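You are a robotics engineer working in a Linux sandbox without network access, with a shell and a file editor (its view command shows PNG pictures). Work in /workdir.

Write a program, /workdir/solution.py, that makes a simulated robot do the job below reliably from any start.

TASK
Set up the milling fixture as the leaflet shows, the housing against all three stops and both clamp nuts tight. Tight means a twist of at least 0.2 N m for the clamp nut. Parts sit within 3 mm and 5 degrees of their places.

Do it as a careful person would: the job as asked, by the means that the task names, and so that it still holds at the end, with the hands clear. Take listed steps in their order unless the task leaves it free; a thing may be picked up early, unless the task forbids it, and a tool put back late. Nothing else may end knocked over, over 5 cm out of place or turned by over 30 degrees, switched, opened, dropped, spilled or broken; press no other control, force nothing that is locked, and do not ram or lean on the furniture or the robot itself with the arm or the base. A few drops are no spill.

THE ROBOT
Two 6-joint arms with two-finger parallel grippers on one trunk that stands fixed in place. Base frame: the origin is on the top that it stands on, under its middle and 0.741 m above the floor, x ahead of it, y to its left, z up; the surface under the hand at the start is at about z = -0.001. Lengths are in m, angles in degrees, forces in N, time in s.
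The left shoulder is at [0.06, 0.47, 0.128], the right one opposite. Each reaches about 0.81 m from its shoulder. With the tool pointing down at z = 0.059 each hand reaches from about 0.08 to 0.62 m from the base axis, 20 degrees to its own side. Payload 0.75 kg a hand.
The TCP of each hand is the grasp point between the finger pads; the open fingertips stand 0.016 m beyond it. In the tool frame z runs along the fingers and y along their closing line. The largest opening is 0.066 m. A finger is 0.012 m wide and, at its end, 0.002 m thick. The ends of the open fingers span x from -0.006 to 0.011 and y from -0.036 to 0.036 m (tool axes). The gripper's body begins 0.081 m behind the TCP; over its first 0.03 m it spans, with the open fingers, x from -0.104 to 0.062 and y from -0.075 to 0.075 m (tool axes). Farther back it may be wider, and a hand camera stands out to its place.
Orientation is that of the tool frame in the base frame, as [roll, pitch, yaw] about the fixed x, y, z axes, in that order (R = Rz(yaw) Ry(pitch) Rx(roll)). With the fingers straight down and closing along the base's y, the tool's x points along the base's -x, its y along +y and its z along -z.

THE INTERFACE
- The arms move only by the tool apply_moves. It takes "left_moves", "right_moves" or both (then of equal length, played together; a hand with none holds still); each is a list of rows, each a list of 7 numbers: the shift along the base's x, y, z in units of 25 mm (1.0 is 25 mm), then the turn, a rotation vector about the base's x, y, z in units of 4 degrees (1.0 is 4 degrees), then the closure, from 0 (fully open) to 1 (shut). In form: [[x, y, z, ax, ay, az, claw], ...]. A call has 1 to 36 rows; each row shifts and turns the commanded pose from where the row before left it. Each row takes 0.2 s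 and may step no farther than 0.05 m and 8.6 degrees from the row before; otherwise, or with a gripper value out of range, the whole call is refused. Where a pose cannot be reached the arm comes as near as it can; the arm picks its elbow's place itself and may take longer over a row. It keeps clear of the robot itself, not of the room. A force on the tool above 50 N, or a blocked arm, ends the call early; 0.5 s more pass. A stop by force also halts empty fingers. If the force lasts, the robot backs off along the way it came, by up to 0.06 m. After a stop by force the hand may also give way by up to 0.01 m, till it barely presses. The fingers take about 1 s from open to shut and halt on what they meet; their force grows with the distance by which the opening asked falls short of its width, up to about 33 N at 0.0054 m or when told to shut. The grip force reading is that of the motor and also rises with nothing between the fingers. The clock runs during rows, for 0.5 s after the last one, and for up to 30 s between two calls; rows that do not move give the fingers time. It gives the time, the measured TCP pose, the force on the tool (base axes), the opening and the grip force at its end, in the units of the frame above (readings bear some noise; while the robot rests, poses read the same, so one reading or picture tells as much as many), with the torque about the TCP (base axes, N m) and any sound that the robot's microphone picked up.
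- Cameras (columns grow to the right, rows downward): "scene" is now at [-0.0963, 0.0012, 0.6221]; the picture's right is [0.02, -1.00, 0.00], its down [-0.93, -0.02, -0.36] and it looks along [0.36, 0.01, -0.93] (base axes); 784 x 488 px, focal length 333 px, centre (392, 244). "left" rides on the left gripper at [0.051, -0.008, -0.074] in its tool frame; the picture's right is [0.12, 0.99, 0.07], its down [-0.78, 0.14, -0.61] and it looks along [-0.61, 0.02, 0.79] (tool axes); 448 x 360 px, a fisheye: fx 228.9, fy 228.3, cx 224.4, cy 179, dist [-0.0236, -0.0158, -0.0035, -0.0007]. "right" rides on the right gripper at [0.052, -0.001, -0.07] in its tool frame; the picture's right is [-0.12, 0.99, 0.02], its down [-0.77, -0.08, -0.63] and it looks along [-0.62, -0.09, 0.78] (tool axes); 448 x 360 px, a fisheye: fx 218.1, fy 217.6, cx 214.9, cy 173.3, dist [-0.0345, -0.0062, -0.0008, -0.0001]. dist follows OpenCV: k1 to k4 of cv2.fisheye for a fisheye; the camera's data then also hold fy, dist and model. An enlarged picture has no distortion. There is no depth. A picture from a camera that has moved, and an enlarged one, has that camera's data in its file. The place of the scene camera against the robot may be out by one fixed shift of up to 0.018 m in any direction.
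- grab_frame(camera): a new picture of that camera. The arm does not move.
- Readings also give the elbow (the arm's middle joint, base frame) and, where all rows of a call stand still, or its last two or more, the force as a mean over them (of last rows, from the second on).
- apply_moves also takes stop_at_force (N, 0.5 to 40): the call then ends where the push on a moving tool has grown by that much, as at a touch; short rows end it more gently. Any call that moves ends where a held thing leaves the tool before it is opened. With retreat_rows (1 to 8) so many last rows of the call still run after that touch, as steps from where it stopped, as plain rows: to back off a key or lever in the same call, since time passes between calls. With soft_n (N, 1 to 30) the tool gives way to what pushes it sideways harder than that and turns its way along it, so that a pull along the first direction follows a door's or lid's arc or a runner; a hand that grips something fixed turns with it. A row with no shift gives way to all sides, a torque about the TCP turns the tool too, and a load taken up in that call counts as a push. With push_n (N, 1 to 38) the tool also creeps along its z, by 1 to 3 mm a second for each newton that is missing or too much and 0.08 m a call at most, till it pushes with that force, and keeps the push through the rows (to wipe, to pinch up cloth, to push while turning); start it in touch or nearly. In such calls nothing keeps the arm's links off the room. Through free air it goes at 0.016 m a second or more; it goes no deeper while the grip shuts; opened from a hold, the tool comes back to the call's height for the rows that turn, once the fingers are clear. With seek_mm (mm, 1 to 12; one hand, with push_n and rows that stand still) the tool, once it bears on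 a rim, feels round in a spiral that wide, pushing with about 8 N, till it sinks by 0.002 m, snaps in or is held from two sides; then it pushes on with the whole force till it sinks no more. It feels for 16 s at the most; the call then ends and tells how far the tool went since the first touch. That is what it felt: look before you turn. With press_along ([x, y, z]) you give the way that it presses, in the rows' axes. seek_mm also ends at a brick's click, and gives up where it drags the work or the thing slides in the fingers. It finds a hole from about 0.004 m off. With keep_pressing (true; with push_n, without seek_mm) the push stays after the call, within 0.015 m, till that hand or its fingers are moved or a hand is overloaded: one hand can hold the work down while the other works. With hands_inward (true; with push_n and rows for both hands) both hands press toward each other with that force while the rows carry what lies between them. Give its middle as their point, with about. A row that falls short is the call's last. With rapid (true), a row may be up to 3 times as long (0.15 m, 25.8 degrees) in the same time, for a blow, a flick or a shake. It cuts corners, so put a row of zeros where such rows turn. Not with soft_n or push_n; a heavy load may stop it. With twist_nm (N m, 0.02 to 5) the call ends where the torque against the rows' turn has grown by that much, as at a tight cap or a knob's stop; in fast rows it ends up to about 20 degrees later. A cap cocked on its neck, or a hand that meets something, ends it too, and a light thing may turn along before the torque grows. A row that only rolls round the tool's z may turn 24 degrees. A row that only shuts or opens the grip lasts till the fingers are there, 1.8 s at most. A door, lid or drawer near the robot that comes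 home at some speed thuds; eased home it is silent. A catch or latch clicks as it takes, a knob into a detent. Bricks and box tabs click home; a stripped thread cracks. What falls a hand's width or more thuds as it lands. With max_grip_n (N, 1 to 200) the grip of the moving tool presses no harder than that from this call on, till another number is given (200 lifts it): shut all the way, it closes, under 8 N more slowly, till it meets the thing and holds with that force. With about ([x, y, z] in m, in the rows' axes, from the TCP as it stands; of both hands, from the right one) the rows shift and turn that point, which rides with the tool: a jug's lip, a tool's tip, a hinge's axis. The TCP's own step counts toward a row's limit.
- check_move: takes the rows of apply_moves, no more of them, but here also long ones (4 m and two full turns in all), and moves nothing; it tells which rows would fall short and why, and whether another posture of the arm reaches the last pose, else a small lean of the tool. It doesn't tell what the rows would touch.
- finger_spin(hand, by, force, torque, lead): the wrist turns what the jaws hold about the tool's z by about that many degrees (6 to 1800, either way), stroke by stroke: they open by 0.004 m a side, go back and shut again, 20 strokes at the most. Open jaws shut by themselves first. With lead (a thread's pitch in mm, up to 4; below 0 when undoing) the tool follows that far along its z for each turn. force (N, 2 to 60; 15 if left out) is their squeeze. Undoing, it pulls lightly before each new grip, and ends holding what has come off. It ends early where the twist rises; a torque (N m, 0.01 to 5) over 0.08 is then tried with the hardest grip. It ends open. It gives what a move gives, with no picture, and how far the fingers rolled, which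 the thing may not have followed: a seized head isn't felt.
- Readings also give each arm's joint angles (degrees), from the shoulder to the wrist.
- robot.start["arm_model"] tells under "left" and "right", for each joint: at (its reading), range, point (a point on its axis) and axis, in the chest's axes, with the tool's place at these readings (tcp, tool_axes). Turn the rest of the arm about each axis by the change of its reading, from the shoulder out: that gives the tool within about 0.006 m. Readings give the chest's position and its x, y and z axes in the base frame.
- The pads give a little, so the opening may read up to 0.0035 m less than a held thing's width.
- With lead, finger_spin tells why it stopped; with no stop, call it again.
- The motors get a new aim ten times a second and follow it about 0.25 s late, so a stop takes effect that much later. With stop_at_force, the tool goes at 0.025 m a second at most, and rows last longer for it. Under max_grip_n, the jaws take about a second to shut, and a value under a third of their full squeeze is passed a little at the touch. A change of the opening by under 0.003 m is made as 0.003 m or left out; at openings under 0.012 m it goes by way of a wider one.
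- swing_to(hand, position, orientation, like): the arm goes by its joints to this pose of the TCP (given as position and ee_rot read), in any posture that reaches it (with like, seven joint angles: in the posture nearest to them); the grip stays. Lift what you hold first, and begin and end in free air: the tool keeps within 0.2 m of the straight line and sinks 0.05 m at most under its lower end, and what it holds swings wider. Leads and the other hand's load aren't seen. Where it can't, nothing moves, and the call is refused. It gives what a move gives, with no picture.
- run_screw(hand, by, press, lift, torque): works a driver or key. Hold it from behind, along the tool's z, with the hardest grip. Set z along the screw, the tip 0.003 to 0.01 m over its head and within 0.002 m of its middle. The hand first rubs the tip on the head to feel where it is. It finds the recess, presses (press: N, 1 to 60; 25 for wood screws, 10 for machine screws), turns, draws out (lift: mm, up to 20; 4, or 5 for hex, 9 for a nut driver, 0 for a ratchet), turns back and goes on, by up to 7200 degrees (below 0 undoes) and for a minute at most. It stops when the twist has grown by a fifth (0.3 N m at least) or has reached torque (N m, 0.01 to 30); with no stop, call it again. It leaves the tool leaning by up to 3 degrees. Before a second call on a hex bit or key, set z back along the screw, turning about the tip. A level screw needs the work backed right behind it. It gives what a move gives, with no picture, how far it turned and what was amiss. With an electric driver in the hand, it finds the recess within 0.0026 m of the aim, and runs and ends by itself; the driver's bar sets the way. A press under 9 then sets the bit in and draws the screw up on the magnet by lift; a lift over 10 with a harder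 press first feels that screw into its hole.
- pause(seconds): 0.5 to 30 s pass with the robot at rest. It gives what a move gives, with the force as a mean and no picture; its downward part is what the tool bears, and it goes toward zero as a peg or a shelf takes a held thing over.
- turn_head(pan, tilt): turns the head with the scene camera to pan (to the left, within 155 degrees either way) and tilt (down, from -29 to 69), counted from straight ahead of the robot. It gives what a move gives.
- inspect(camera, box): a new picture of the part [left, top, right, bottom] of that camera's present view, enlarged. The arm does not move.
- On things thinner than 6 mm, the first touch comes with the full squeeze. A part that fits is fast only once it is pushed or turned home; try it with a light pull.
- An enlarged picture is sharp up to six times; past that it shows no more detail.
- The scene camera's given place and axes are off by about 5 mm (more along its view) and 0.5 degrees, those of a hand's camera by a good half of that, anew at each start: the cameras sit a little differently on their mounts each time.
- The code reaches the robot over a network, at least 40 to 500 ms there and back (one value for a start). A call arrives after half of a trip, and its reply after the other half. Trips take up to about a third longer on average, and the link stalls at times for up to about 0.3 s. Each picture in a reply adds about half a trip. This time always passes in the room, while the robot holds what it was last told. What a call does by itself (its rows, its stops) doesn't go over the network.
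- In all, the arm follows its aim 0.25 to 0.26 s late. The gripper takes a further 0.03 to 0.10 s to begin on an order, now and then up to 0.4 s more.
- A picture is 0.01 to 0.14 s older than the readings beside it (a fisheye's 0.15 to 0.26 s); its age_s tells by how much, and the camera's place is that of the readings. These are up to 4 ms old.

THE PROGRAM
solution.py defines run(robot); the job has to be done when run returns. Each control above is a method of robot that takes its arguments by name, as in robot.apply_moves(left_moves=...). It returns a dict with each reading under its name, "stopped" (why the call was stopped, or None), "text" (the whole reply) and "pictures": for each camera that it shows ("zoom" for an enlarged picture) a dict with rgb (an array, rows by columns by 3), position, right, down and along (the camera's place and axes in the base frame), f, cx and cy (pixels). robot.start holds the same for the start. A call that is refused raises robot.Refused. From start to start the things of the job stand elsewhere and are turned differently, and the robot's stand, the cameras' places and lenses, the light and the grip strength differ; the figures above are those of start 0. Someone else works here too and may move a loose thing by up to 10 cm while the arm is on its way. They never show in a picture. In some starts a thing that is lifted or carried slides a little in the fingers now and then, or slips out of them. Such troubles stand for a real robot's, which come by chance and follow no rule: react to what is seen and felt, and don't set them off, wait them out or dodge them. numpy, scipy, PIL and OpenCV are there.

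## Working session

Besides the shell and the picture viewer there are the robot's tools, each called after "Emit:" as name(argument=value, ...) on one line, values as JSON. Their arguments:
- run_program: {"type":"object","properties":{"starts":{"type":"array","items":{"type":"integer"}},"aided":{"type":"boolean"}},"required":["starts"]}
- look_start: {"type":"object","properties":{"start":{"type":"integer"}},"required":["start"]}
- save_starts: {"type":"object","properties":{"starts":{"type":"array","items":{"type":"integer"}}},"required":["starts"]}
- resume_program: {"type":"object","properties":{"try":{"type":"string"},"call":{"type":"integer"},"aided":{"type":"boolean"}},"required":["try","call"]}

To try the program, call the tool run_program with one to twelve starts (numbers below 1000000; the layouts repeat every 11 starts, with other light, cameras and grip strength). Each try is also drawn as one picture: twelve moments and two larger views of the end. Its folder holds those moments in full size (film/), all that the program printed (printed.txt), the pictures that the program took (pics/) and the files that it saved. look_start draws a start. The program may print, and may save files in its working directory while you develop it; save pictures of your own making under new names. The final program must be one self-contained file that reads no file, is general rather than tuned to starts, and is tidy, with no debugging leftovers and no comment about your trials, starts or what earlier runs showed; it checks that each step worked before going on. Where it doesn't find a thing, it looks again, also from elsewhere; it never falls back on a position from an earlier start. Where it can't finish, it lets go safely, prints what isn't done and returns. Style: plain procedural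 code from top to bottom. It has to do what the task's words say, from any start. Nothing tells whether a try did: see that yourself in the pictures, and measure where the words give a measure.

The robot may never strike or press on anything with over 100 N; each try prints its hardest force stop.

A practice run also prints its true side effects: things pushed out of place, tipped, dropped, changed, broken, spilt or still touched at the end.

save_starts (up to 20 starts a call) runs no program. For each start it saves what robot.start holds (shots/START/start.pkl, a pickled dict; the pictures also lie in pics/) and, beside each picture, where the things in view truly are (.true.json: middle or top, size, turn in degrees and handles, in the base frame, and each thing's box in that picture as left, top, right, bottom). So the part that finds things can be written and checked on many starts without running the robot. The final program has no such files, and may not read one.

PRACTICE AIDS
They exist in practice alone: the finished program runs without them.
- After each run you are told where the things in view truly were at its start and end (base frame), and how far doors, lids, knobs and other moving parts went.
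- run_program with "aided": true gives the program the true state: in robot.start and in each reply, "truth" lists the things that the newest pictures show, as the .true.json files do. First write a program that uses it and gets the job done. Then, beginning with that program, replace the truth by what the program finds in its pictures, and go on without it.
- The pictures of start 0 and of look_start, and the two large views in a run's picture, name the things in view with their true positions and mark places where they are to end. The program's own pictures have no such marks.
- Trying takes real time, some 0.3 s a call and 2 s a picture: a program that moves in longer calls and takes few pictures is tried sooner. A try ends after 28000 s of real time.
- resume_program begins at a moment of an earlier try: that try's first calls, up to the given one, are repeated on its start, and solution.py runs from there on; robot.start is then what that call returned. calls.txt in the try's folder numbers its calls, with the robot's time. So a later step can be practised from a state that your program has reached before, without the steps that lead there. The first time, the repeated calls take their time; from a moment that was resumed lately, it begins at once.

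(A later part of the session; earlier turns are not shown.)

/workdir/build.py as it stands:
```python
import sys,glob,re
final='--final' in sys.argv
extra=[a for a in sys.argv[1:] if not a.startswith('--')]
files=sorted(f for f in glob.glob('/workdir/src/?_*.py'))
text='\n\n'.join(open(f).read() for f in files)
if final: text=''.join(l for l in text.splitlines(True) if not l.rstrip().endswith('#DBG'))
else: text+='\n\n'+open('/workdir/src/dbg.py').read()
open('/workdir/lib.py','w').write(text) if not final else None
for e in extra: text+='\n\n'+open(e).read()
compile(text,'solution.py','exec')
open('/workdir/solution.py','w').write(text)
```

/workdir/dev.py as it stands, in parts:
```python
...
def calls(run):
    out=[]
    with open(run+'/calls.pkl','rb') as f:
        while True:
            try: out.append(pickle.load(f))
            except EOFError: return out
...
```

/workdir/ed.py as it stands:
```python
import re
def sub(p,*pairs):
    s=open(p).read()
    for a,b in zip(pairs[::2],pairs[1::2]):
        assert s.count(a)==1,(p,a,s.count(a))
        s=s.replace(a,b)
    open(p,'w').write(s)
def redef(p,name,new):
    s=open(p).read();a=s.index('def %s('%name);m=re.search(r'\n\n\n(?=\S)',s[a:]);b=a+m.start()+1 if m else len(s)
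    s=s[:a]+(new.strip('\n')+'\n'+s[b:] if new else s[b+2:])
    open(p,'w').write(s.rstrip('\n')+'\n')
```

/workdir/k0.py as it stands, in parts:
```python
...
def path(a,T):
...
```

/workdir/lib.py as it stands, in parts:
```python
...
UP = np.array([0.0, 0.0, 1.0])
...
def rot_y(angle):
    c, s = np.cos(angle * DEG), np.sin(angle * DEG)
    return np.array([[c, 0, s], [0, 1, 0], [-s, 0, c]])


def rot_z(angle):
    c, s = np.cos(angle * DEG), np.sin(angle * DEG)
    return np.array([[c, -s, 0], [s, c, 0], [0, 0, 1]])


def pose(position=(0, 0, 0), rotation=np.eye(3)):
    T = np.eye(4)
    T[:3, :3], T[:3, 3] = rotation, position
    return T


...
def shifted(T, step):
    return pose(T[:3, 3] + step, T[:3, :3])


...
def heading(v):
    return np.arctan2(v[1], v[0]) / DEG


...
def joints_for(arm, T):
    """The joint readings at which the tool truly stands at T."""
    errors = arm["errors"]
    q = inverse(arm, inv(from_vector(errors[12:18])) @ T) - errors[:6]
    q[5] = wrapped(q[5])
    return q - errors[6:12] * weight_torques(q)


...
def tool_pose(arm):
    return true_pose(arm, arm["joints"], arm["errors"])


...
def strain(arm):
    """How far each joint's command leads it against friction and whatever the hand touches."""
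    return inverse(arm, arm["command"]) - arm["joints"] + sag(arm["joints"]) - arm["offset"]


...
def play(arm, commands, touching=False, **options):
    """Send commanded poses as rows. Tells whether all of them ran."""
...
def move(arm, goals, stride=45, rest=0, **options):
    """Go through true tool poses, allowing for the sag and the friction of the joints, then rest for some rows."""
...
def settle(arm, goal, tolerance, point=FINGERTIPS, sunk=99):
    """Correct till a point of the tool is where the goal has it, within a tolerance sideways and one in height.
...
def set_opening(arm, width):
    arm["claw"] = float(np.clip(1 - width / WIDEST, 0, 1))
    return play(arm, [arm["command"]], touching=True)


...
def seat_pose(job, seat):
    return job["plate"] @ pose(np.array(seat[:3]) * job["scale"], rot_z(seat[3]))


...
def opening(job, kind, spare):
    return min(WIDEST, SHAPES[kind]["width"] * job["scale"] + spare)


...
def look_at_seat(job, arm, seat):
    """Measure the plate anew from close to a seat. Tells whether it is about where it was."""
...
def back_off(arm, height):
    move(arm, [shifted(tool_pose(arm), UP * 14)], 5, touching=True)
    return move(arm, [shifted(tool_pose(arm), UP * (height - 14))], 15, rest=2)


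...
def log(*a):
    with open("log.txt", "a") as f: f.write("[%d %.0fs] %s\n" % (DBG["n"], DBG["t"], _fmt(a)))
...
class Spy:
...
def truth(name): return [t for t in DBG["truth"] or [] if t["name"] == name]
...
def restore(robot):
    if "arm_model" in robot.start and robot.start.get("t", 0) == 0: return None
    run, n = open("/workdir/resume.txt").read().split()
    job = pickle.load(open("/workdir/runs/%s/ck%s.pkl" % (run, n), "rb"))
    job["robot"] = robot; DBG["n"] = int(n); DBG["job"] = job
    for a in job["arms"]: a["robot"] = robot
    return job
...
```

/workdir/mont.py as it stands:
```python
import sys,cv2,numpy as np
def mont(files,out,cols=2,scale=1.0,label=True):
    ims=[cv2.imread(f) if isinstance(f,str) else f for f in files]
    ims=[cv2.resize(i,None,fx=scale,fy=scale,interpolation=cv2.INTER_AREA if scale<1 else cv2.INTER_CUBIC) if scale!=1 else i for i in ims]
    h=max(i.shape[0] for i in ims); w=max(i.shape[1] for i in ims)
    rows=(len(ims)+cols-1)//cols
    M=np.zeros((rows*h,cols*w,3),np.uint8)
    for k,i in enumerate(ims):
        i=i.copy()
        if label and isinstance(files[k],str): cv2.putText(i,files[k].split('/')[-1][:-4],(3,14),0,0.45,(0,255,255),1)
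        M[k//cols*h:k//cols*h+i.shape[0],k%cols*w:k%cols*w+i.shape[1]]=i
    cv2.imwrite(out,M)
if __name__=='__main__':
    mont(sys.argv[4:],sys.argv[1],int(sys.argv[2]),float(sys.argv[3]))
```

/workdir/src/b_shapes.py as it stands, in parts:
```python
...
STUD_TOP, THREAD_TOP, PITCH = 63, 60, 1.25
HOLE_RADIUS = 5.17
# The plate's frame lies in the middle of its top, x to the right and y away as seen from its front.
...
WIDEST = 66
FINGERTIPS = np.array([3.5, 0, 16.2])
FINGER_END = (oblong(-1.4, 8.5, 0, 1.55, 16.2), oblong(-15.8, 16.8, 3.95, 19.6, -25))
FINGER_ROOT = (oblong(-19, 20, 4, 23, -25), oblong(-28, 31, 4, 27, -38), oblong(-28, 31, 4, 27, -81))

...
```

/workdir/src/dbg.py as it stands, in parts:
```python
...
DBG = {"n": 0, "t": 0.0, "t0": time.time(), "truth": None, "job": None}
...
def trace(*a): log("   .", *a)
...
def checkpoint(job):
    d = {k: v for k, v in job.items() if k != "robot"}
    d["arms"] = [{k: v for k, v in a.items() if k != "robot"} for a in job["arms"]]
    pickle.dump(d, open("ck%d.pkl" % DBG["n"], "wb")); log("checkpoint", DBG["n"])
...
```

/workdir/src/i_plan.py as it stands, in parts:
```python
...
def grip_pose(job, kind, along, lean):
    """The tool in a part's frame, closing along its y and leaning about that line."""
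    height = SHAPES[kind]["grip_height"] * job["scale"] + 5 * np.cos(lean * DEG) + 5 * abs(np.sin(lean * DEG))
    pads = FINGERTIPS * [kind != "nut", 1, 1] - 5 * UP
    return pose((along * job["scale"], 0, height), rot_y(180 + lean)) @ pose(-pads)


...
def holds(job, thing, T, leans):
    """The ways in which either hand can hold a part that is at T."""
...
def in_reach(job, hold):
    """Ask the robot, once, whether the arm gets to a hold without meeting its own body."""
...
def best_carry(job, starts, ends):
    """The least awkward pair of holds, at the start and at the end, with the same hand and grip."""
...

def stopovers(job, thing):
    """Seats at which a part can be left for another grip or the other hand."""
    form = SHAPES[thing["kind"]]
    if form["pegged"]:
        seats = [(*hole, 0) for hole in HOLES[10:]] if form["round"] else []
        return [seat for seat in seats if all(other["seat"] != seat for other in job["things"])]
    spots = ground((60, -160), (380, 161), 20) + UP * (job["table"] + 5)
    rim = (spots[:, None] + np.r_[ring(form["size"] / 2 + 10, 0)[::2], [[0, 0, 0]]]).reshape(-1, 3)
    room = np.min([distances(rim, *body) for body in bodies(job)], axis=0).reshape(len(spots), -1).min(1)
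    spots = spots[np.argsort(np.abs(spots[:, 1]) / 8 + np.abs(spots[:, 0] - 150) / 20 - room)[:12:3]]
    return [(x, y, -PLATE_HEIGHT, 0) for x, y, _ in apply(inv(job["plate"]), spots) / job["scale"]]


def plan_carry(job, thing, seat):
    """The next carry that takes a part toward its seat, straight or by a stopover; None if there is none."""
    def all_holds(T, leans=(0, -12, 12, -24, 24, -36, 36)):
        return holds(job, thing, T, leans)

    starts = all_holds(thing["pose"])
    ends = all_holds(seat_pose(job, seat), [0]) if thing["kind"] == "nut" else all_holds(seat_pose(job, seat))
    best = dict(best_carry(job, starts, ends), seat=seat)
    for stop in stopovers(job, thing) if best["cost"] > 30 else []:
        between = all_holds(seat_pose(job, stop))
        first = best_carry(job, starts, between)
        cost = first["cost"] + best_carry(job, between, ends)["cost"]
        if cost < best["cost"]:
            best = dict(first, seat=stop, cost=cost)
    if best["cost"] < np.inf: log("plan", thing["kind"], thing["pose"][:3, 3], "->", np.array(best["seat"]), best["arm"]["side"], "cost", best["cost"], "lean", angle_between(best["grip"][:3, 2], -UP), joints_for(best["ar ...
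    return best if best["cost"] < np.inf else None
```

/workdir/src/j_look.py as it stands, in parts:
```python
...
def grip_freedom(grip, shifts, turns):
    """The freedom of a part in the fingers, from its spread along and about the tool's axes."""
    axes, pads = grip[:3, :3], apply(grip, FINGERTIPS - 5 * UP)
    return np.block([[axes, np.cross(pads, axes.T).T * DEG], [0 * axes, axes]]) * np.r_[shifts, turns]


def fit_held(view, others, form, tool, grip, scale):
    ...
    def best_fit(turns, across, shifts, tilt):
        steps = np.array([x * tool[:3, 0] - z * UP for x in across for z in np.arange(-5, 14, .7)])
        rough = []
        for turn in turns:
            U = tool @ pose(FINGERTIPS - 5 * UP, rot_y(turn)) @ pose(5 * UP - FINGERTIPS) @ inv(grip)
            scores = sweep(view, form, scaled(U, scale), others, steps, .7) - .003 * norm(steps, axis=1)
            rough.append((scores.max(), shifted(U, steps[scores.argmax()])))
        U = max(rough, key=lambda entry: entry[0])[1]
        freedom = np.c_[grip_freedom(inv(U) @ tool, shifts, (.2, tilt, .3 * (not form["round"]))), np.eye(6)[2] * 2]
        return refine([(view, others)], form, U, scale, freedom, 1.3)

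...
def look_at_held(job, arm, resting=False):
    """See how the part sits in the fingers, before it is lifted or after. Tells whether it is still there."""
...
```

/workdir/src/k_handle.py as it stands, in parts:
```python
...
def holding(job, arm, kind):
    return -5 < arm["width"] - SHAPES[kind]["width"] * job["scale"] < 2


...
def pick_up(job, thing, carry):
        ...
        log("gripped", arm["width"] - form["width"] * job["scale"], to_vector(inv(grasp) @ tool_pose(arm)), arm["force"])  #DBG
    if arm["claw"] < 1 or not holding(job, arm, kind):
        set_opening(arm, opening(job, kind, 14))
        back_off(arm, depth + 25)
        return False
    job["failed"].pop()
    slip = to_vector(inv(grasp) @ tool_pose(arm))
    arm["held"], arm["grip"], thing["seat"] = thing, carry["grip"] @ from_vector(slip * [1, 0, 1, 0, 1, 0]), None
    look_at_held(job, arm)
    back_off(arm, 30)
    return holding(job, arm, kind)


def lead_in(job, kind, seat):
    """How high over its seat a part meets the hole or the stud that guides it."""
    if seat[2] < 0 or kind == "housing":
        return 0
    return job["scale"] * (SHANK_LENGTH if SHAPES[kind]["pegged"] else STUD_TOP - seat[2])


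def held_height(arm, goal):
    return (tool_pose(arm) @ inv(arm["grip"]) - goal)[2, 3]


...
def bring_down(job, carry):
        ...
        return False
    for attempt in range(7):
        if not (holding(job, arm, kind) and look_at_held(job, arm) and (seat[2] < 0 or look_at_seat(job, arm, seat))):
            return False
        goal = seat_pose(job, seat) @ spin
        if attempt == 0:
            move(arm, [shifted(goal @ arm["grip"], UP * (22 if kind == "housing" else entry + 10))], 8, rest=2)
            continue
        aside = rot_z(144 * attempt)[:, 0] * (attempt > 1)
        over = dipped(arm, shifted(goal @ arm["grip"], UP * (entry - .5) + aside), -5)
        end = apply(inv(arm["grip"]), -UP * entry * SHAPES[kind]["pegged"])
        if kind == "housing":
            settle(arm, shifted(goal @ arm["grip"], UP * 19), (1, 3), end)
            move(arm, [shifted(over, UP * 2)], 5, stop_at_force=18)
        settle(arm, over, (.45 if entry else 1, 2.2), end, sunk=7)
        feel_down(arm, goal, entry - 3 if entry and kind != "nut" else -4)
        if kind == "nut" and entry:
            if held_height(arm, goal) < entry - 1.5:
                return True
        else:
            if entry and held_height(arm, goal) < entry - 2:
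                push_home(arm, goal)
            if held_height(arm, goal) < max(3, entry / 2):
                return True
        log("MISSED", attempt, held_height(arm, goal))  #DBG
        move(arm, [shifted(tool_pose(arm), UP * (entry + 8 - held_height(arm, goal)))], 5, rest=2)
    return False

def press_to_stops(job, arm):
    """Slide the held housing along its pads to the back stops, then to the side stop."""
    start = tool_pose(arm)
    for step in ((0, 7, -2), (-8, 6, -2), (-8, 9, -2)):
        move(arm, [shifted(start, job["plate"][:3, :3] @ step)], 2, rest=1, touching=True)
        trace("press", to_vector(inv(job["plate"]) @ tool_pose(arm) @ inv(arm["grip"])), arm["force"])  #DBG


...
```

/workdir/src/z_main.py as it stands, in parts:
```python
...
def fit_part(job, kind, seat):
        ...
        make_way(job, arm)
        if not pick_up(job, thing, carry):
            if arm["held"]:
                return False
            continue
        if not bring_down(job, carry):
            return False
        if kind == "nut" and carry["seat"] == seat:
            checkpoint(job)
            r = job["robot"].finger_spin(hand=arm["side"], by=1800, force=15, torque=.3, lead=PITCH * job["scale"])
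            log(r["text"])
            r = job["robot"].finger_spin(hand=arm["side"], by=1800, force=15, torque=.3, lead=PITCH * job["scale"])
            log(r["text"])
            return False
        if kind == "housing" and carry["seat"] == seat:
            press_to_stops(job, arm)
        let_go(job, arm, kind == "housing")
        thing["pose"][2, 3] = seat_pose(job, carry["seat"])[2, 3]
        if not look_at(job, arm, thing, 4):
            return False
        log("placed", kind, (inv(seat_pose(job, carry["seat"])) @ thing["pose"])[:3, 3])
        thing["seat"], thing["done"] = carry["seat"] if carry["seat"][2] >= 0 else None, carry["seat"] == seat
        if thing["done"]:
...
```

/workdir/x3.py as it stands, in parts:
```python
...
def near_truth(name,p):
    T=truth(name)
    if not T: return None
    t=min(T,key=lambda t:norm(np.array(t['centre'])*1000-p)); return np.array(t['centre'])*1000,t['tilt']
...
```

```bash
cd /workdir && python3 - <<'E'
from dev import *
import collections
S=collections.Counter()
for st in range(6):
    for n,k,kw,r in calls('runs/017_start%d'%st):
        if k=='check_move' and 'short' in r['text']: S[r['text'][:420]]+=1;keys=list(r)
for t in list(S)[:4]: print(t,'\n')
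print(keys)
print([r for n,k,kw,r in calls('runs/017_start0') if n==598][0]['truth'][-4:])
E
ls runs/017_start0/ck*; cat > x5.py <<'E'
def roll(arm, angle, step, sink=0.0, **options):
    count = int(np.ceil(abs(angle) / step))
    start = arm["command"]
    return play(arm, [start @ pose((0, 0, sink * i / count), rot_z(angle * i / count)) for i in range(1, count + 1)], touching=True, **options)

def run(robot):
    robot = Spy(robot)
    job = restore(robot)
    arm = [a for a in job["arms"] if a["held"]][0]
    goal = seat_pose(job, (82, 0, 54, 0))
    def show(tag):
        r = arm["reply"]
        log(tag, "q6", arm["joints"][5], "lead", strain(arm), "h", (tool_pose(arm) @ inv(arm["grip"]) - goal)[:3, 3], "F", arm["force"], "T", r[arm["side"] + "_torque"], "w", arm["width"], (r["stopped"] or "")[:150],
            [(t["centre"], t.get("yaw")) for t in truth("clamp nut") + truth("strap clamp") if abs(t["centre"][1] * 1000 - goal[1, 3]) < 20])
    show("start")
    total = 0
    for stroke in range(9):
        ok = True
        while ok and arm["joints"][5] < 140:
            q = arm["joints"][5]
            ok = roll(arm, min(100, 150 - q), 8, twist_nm=.3); total += arm["joints"][5] - q
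            show("roll %.0f" % total)
        if not ok: break
        if stroke == 0:
            here = tool_pose(arm); c = arm["command"]
            for h in (1, 3, 5):
                move(arm, [shifted(here, UP * h)], touching=True); show("pull %d" % h)
        move(arm, [tool_pose(arm)], touching=True); show("relax")
        set_opening(arm, opening(job, "nut", 10)); show("open")
        roll(arm, -150 - arm["joints"][5], 23); show("back")
        set_opening(arm, 0); show("shut")
    for i in range(6):
        roll(arm, 3, 8); show("more")
    set_opening(arm, opening(job, "nut", 10)); show("open")
    back_off(arm, 40)
    look_at_seat(job, arm, (82, 0)); show("end")
E
python3 build.py x5.py; echo "017_start0 598" > resume.txt; sed -n '596,600p' runs/017_start0/calls.txt | cut -c1-200
```

```text
runs/017_start0/ck106.pkl
runs/017_start0/ck140.pkl
runs/017_start0/ck174.pkl
runs/017_start0/ck206.pkl
runs/017_start0/ck244.pkl
runs/017_start0/ck282.pkl
runs/017_start0/ck320.pkl
runs/017_start0/ck354.pkl
runs/017_start0/ck389.pkl
runs/017_start0/ck426.pkl
runs/017_start0/ck460.pkl
runs/017_start0/ck497.pkl
runs/017_start0/ck598.pkl
runs/017_start0/ck74.pkl
596 799.9 s apply_moves
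597 801.5 s apply_moves
598 802.7 s apply_moves
599 883.8 s finger_spin
600 946.2 s finger_spinTraceback (most recent call last):
  File "<stdin>", line 8, in <module>
NameError: name 'keys' is not defined
```

Emit:
resume_program(try="017_start0", call=598, aided=true)

```text
start 0: the program ran to its end; ended at 823 s after 12 calls; force stops 0; side effects: fixture nut was turned back after it was tightened; picture: runs/018_start0/film.png
truly, at the start (base frame, m): fixture plate middle [0.202, 0.007, 0.04], turned -85.0 degrees; rest pad middle [0.136, 0.337, 0.018], turned 147.0 degrees; rest pad middle [0.221, 0.249, 0.018], turned -45.0 degrees; rest pad middle [0.116, 0.243, 0.018], turned 106.0 degrees; stop pin middle [0.217, 0.344, 0.024], turned -6.0 degrees; stop pin middle [0.219, 0.297, 0.024], turned -167.0 degrees; stop pin middle [0.126, 0.29, 0.024], turned 90.0 degrees; heel post middle [0.309, -0.182, 0.032], turned 157.0 degrees; heel post middle [0.312, -0.23, 0.032], turned 26.0 degrees; setting block middle [0.316, -0.297, 0.025], turned 93.0 degrees; bearing housing middle [0.186, -0.215, 0.013], turned -73.0 degrees; strap clamp middle [0.059, -0.222, 0.005], turned -77.0 degrees; strap clamp middle [0.192, -0.346, 0.005], turned -121.0 degrees; clamp nut middle [0.035, 0.28, 0.006], turned -123.0 degrees; clamp nut middle [0.039, 0.124, 0.006], turned -87.0 degrees; leaflet middle [0.437, 0.117, 0.135], turned -96.0 degrees
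truly, at the end (base frame, m): fixture plate middle [0.202, -0.009, 0.04], turned -86.0 degrees; rest pad middle [0.182, 0.026, 0.02], turned 107.0 degrees; rest pad middle [0.216, 0.028, 0.02], turned -24.0 degrees; rest pad middle [0.204, -0.046, 0.02], turned 141.0 degrees; stop pin middle [0.178, 0.047, 0.026], turned -29.0 degrees; stop pin middle [0.236, 0.026, 0.026], turned -134.0 degrees; stop pin middle [0.241, -0.039, 0.026], turned 127.0 degrees; heel post middle [0.194, 0.104, 0.034], turned -168.0 degrees; heel post middle [0.21, -0.122, 0.034], turned 75.0 degrees; setting block middle [0.162, -0.091, 0.027], turned -86.0 degrees; bearing housing middle [0.202, -0.008, 0.046], turned -85.0 degrees; strap clamp middle [0.196, 0.069, 0.066], turned -85.0 degrees; strap clamp middle [0.207, -0.088, 0.066], turned 94.0 degrees; clamp nut middle [0.035, 0.28, 0.006], turned -123.0 degrees; clamp nut middle [0.207, -0.088, 0.086], turned -109.0 degrees; heel block middle [0.311, -0.251, 0.009], turned -88.0 degrees
```

```bash
cd /workdir && python3 - <<'E'
from dev import *
import collections
S=collections.Counter()
for run in glob.glob('runs/01[2-7]_*'):
    if not os.path.exists(run+'/calls.pkl'): continue
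    for n,k,kw,r in calls(run):
        if k=='check_move': S[r['text'][:420]]+=1;keys=list(r)
for t in list(S)[:6]: print(t,'\n')
print(keys)
print([r for n,k,kw,r in calls('runs/017_start0') if n==598][0]['truth'][-4:])
E
ls runs | tail -3; cat $(ls -d runs/018*/ | tail -1)log.txt | cut -c1-330
```

```text
every row is in reach 

right hand would fall short: row 2, 3, 4 (row 2: the arm would meet the other arm; short by 0.046 m and 5.0 degrees; no clear posture reaches the last pose from here; it does with the tool turned by [19.0, 23.0, -1.0] degrees about the base axes) 

right hand would fall short: row 2, 3, 4 (row 2: the arm would meet the other arm; short by 0.067 m and 5.0 degrees; no clear posture reaches the last pose from here; it does with the tool turned by [24.0, 17.0, -1.0] degrees about the base axes) 

right hand would fall short: row 2, 3, 4 (row 2: the arm would meet the other arm; short by 0.074 m and 4.0 degrees; no clear posture reaches the last pose from here; it does with the tool turned by [13.0, 27.0, -1.0] degrees about the base axes) 

right hand would fall short: row 2, 3, 4 (row 2: the arm would meet the other arm; short by 0.064 m and 10.0 degrees; no clear posture reaches the last pose from here; it does with the tool turned by [13.0, 27.0, -1.0] degrees about the base axes) 

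right hand would fall short: row 2, 3, 4 (row 2: the arm would meet the other arm; short by 0.053 m and 17.0 degrees; no clear posture reaches the last pose from here; it does with the tool turned by [27.0, -13.0, 0.0] degrees about the base axes) 

['stopped', 'text', 'every row is in reach', 'truth']
[{'name': 'strap clamp', 'centre': [0.209, -0.071, 0.066], 'size': [0.087, 0.023, 0.012], 'yaw': 95.0, 'tilt': 0, 'foot_top_z': [0.06, 0.072]}, {'name': 'clamp nut', 'centre': [0.035, 0.28, 0.006], 'size': [0.027, 0.027, 0.014], 'yaw': -123.0, 'tilt': 0, 'foot_top_z': [-0.001, 0.013]}, {'name': 'clamp nut', 'centre': [0.209, -0.07, 0.087], 'size': [0.027, 0.027, 0.014], 'yaw': 28.0, 'tilt': 0, 'foot_top_z': [0.079, 0.094]}, {'name': 'heel block', 'centre': [0.311, -0.251, 0.009], 'size': [0.182, 0.048, 0.019], 'yaw': -88.0, 'tilt': 0, 'foot_top_z': [-0.001, 0.018]}]
017_start4
017_start5
018_start0
[598 0s] start q6 -24.34 lead [-0.29  1.05  0.73 -0.25 -0.42 -0.1 ] h [-0.43  1.04  6.42] F [-2. -3.  7.] T [0.08, -0.1, -0.03] w 24.00  [([0.209, -0.07, 0.087], 28.0), ([0.209, -0.071, 0.066], 95.0)]
[599 806s] roll 99 q6 75.09 lead [-1.45  0.81  0.68 -1.19  0.6   0.47] h [ 0.61 -2.85  5.89] F [-4.3  8.1  4.7] T [0.07, 0.11, 0.11] w 23.00  [([0.209, -0.07, 0.086], -73.0), ([0.209, -0.071, 0.066], 95.0)]
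[600 810s] STOP right stopped in row 10 (right hand): the held thing left the tool; the commanded pose is now the measured one [-0.6 -0.5 -1.2]
[600 810s] roll 174 q6 150.07 lead [-0.    1.08  0.92  0.03 -0.34 -0.01] h [ -4.04 -11.9    5.66] F [-0.6 -0.5 -1.2] T [-0.07, 0.02, -0.01] w 0.00 stopped in row 10 (right hand): the held thing left the tool; the commanded pose is now the measured one [([0.207, -0.088, 0.086], -97.0), ([0.207, -0.088, 0.066], 94.0)]
[601 811s] more q6 152.92 lead [-0.01  1.04  0.98  0.02 -0.28  0.14] h [ -4.55 -11.47   5.55] F [0.  0.5 0.4] T [-0.03, 0.02, 0.02] w 0.00  [([0.207, -0.088, 0.086], -97.0), ([0.207, -0.088, 0.066], 94.0)]
[602 812s] more q6 155.50 lead [-0.03  1.09  0.91  0.11 -0.27  0.56] h [ -4.89 -11.85   5.66] F [-0.1 -0.8 -0.5] T [0.06, 0.0, 0.05] w 0.00  [([0.207, -0.088, 0.086], -97.0), ([0.207, -0.088, 0.066], 94.0)]
[603 813s] more q6 158.62 lead [-0.01  1.06  0.96  0.09 -0.29  0.44] h [ -5.38 -11.79   5.66] F [ 0.8  1.1 -0.2] T [0.02, 0.03, 0.04] w 0.00  [([0.207, -0.088, 0.086], -97.0), ([0.207, -0.088, 0.066], 94.0)]
[604 814s] more q6 161.70 lead [-0.05  1.11  0.93  0.15 -0.21  0.36] h [ -5.9  -11.59   5.82] F [ 0.4  2.4 -1.9] T [-0.04, 0.09, 0.12] w 0.00  [([0.207, -0.088, 0.086], -97.0), ([0.207, -0.088, 0.066], 94.0)]
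[605 815s] more q6 164.77 lead [-0.05  1.06  1.01  0.24 -0.17  0.29] h [ -6.02 -11.18   5.79] F [-0.3  2.4 -0.8] T [-0.05, 0.1, 0.11] w 0.00  [([0.207, -0.088, 0.086], -97.0), ([0.207, -0.088, 0.066], 94.0)]
[606 816s] more q6 167.73 lead [-0.05  1.03  1.04  0.25 -0.05  0.33] h [ -6.35 -10.61   5.53] F [ 1.8  2.4 -2.3] T [-0.05, 0.08, 0.11] w 0.00  [([0.207, -0.088, 0.086], -97.0), ([0.207, -0.088, 0.066], 94.0)]
[607 818s] open q6 168.05 lead [-0.18  1.11  0.91  0.22 -0.14  0.01] h [ -7.7  -11.14   5.67] F [0.1 0.3 0.4] T [0.04, 0.03, 0.03] w 37.10  [([0.207, -0.088, 0.086], -109.0), ([0.207, -0.088, 0.066], 94.0)]
[610 822s] plate 0.23 [-1.61 -0.25  0.11] -0.43 z -0.20
[610 822s] end q6 167.85 lead [-0.22 -0.01  0.54  0.25 -0.2  -0.2 ] h [-4.74 -4.88 67.7 ] F [-0.1  0.5 -1.9] T [0.04, 0.0, -0.01] w 37.10  [([0.207, -0.088, 0.086], -109.0), ([0.207, -0.088, 0.066], 94.0)]
```

```bash
cd /workdir
cat > e.py <<'E'
from ed import *
sub('src/i_plan.py','''    pads = FINGERTIPS * [kind != "nut", 1, 1] - 5 * UP
    return pose((along * job["scale"], 0, height), rot_y(180 + lean)) @ pose(-pads)''',
'''    return pose((along * job["scale"], 0, height), rot_y(180 + lean)) @ pose(-PADS)''',
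'''def stopovers(job''','''def stroke_holds(job, thing, seat):
    """The nearer hand's holds on a nut at its seat, in the order of the longest clockwise stroke that it has room for."""
    def roll(hold):
        return joints_for(arm, hold["pose"] @ hold["grip"])[5]

    T = seat_pose(job, seat)
    arm = min(job["arms"], key=lambda arm: norm(arm["shoulder"] - T[:3, 3]))
    free = sorted((hold for hold in holds(job, thing, T, [0])
                   if hold["arm"] is arm and abs(roll(hold)) < 160 and in_reach(job, hold)), key=roll)
    return list(max(np.split(free, np.flatnonzero(np.diff([roll(hold) for hold in free]) > 20) + 1), key=len))


def stopovers(job''',
'''    ends = all_holds(seat_pose(job, seat), [0]) if thing["kind"] == "nut" else all_holds(seat_pose(job, seat))
    best = dict(best_carry(job, starts, ends), seat=seat)''',
'''    stroke = stroke_holds(job, thing, seat) if thing["kind"] == "nut" else []
    ends = stroke[:max(1, len(stroke) - 14)] or all_holds(seat_pose(job, seat))
    best = dict(best_carry(job, starts, ends), seat=seat, stroke=[inv(seat_pose(job, seat)) @ hold["pose"] for hold in stroke])''',
'''    def all_holds(T, leans=(0, -12, 12, -24, 24, -36, 36)):
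        return holds(job, thing, T, leans)''','''    def all_holds(T):
        return holds(job, thing, T, (0, -12, 12, -24, 24, -36, 36))''')
sub('src/b_shapes.py','FINGERTIPS = np.array([3.5, 0, 16.2])\n','FINGERTIPS = np.array([3.5, 0, 16.2])\nPADS = FINGERTIPS - 5 * UP\n')
s=open('src/j_look.py').read().replace('FINGERTIPS - 5 * UP','PADS').replace('5 * UP - FINGERTIPS','-PADS');open('src/j_look.py','w').write(s)
sub('src/k_handle.py','    look_at_held(job, arm)\n    back_off','    look_at_held(job, arm, resting=True)\n    back_off',
'aside = rot_z(144 * attempt)[:, 0] * (attempt > 1)','aside = rot_z(heading(tool_pose(arm)[:, 1]) + (0, 0, 0, 90, 270, 0, 180)[attempt])[:, 0] * (attempt > 2)',
'''            if held_height(arm, goal) < entry - 1.5:
                return True
''','''            if start_nut(job, carry):
                return True
            move(arm, [shifted(goal @ arm["grip"], UP * (entry + 8))], 5, rest=2)
            continue
''',
'((0, 7, -2), (-8, 6, -2), (-8, 9, -2))','((0, 5, -1.5), (-6, 4.5, -1.5), (-6, 6, -1.5))')
open('src/l_nut.py','w').write('''# ---------------------------------------------------------------- the nuts

def turn_nut(job, carry, height):
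    """One clockwise stroke from where the hand is, following the thread down from a height over the seat.

    Gives the angle that the hand went and whether the twist stopped it.
    """
    arm, seat = carry["arm"], seat_pose(job, carry["seat"])
    first = arm["joints"][5]
    goals = [seat @ spin @ arm["grip"] for spin in carry["stroke"]]
    rolls = [joints_for(arm, T)[5] - first for T in goals]
    goals = [shifted(T, UP * (height - PITCH * job["scale"] * roll / 360)) for T, roll in zip(goals, rolls) if roll > 5]
    move(arm, goals, touching=True, twist_nm=TWIST)
    trace("stroke", first, arm["joints"][5], (tool_pose(arm) @ inv(arm["grip"]) - seat)[:3, 3], "aim %.1f" % height, "F", arm["force"], "T", arm["reply"][arm["side"] + "_torque"], "w %.1f" % (arm["width"] - 28 * job["scale"]), near_truth(seat))  #DBG
    return arm["joints"][5] - first, "twist" in (arm["reply"]["stopped"] or "")


def start_nut(job, carry):
    """Turn the nut that rests on its stud. If its thread doesn't take, lift it off. Tells whether it took."""
    arm, seat = carry["arm"], seat_pose(job, carry["seat"])
    entry = lead_in(job, "nut", carry["seat"])
    carry["turned"] = turn_nut(job, carry, min(held_height(arm, seat), entry - 2) - 1.5)[0]
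    here, height = tool_pose(arm), held_height(arm, seat)
    if height < entry - 2.3:
        return True
    log("MISSED nut", height)  #DBG
    for rise in (1, 3, 5):
        move(arm, [shifted(here, UP * rise)], touching=True)
        trace("pull", held_height(arm, seat), arm["force"])  #DBG
        if held_height(arm, seat) > height + 1.5:
            move(arm, [shifted(here, UP * (entry + 8 - height))], 3, rest=1)
            return False
    return True


def tighten(job, carry):
    """Run the started nut down stroke by stroke. Tells whether it ended tight on the strap."""
    arm, seat, scale = carry["arm"], seat_pose(job, carry["seat"]), job["scale"]
    turned, travel_left = carry["turned"], (THREAD_TOP - carry["seat"][2]) * scale
    while turned < 3000:
        height = max(0, travel_left - PITCH * scale * turned / 360)
        move(arm, [shifted(tool_pose(arm), UP * .5)], touching=True)
        set_opening(arm, opening(job, "nut", 14))
        arm["grip"] = shifted(grip_pose(job, "nut", 0, 0), UP * 2)
        goals = [shifted(seat @ spin @ arm["grip"], UP * height) for spin in carry["stroke"]]
        move(arm, [shifted(T, UP) for T in goals[::-1] if joints_for(arm, T)[5] < arm["joints"][5]] + goals[:1], rest=1)
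        settle(arm, goals[0], (1, 1.2))
        set_opening(arm, 0)
        if not holding(job, arm, "nut"):
            return False
        angle, tight = turn_nut(job, carry, held_height(arm, seat))
        turned += angle
        if tight:
            log("tight after", turned)  #DBG
            return True
    return False
''')
sub('src/b_shapes.py','HOLE_RADIUS = 5.17','TWIST = 0.3\nHOLE_RADIUS = 5.17')
s=open('src/z_main.py').read();a=s.index('            checkpoint(job)\n            r =');b=s.index('        if kind == "housing" and')
s=s[:a]+'            checkpoint(job)\n            tighten(job, carry)\n'+s[b:];open('src/z_main.py','w').write(s)
open('src/dbg.py','a').write('''def near_truth(T):
    return [(t["centre"], t.get("yaw"), t["tilt"]) for t in truth("clamp nut") + truth("strap clamp") if norm(np.array(t["centre"][:2]) * 1000 - T[:2, 3]) < 25]
''')
E
python3 e.py && python3 build.py && echo "017_start0 497" > resume.txt; ls runs/017_start*/ck4* runs/017_start*/ck5*
```

```text
runs/017_start0/ck426.pkl
runs/017_start0/ck460.pkl
runs/017_start0/ck497.pkl
runs/017_start0/ck598.pkl
runs/017_start1/ck401.pkl
runs/017_start1/ck434.pkl
runs/017_start1/ck479.pkl
runs/017_start1/ck513.pkl
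runs/017_start2/ck412.pkl
runs/017_start2/ck448.pkl
runs/017_start2/ck493.pkl
runs/017_start2/ck526.pkl
runs/017_start3/ck435.pkl
runs/017_start3/ck475.pkl
runs/017_start3/ck512.pkl
runs/017_start4/ck421.pkl
runs/017_start4/ck456.pkl
runs/017_start4/ck492.pkl
runs/017_start4/ck522.pkl
runs/017_start4/ck584.pkl
```

Emit:
resume_program(try="017_start0", call=497, aided=true)

```text
start 0: the program ran to its end; ended at 1300 s after 420 calls; force stops 0; side effects: none; picture: runs/019_start0/film.png
truly, at the start (base frame, m): fixture plate middle [0.202, 0.007, 0.04], turned -85.0 degrees; rest pad middle [0.136, 0.337, 0.018], turned 147.0 degrees; rest pad middle [0.221, 0.249, 0.018], turned -45.0 degrees; rest pad middle [0.116, 0.243, 0.018], turned 106.0 degrees; stop pin middle [0.217, 0.344, 0.024], turned -6.0 degrees; stop pin middle [0.219, 0.297, 0.024], turned -167.0 degrees; stop pin middle [0.126, 0.29, 0.024], turned 90.0 degrees; heel post middle [0.309, -0.182, 0.032], turned 157.0 degrees; heel post middle [0.312, -0.23, 0.032], turned 26.0 degrees; setting block middle [0.316, -0.297, 0.025], turned 93.0 degrees; bearing housing middle [0.186, -0.215, 0.013], turned -73.0 degrees; strap clamp middle [0.059, -0.222, 0.005], turned -77.0 degrees; strap clamp middle [0.192, -0.346, 0.005], turned -121.0 degrees; clamp nut middle [0.035, 0.28, 0.006], turned -123.0 degrees; clamp nut middle [0.039, 0.124, 0.006], turned -87.0 degrees; leaflet middle [0.437, 0.117, 0.135], turned -96.0 degrees
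truly, at the end (base frame, m): fixture plate middle [0.202, 0.008, 0.04], turned -85.0 degrees; rest pad middle [0.182, 0.043, 0.02], turned 107.0 degrees; rest pad middle [0.216, 0.046, 0.02], turned -23.0 degrees; rest pad middle [0.205, -0.028, 0.02], turned 142.0 degrees; stop pin middle [0.177, 0.064, 0.026], turned -29.0 degrees; stop pin middle [0.236, 0.044, 0.026], turned -134.0 degrees; stop pin middle [0.241, -0.021, 0.026], turned 128.0 degrees; heel post middle [0.193, 0.121, 0.034], turned -167.0 degrees; heel post middle [0.211, -0.105, 0.034], turned 76.0 degrees; setting block middle [0.162, -0.074, 0.027], turned -86.0 degrees; bearing housing middle [0.202, 0.009, 0.046], turned -85.0 degrees; strap clamp middle [0.195, 0.087, 0.066], turned -85.0 degrees; strap clamp middle [0.208, -0.071, 0.066], turned 95.0 degrees; clamp nut middle [0.101, 0.283, 0.006], turned -109.0 degrees; clamp nut middle [0.208, -0.07, 0.079], turned -139.0 degrees; pad block middle [0.141, 0.292, 0.009], turned -93.0 degrees
not done: nut
```

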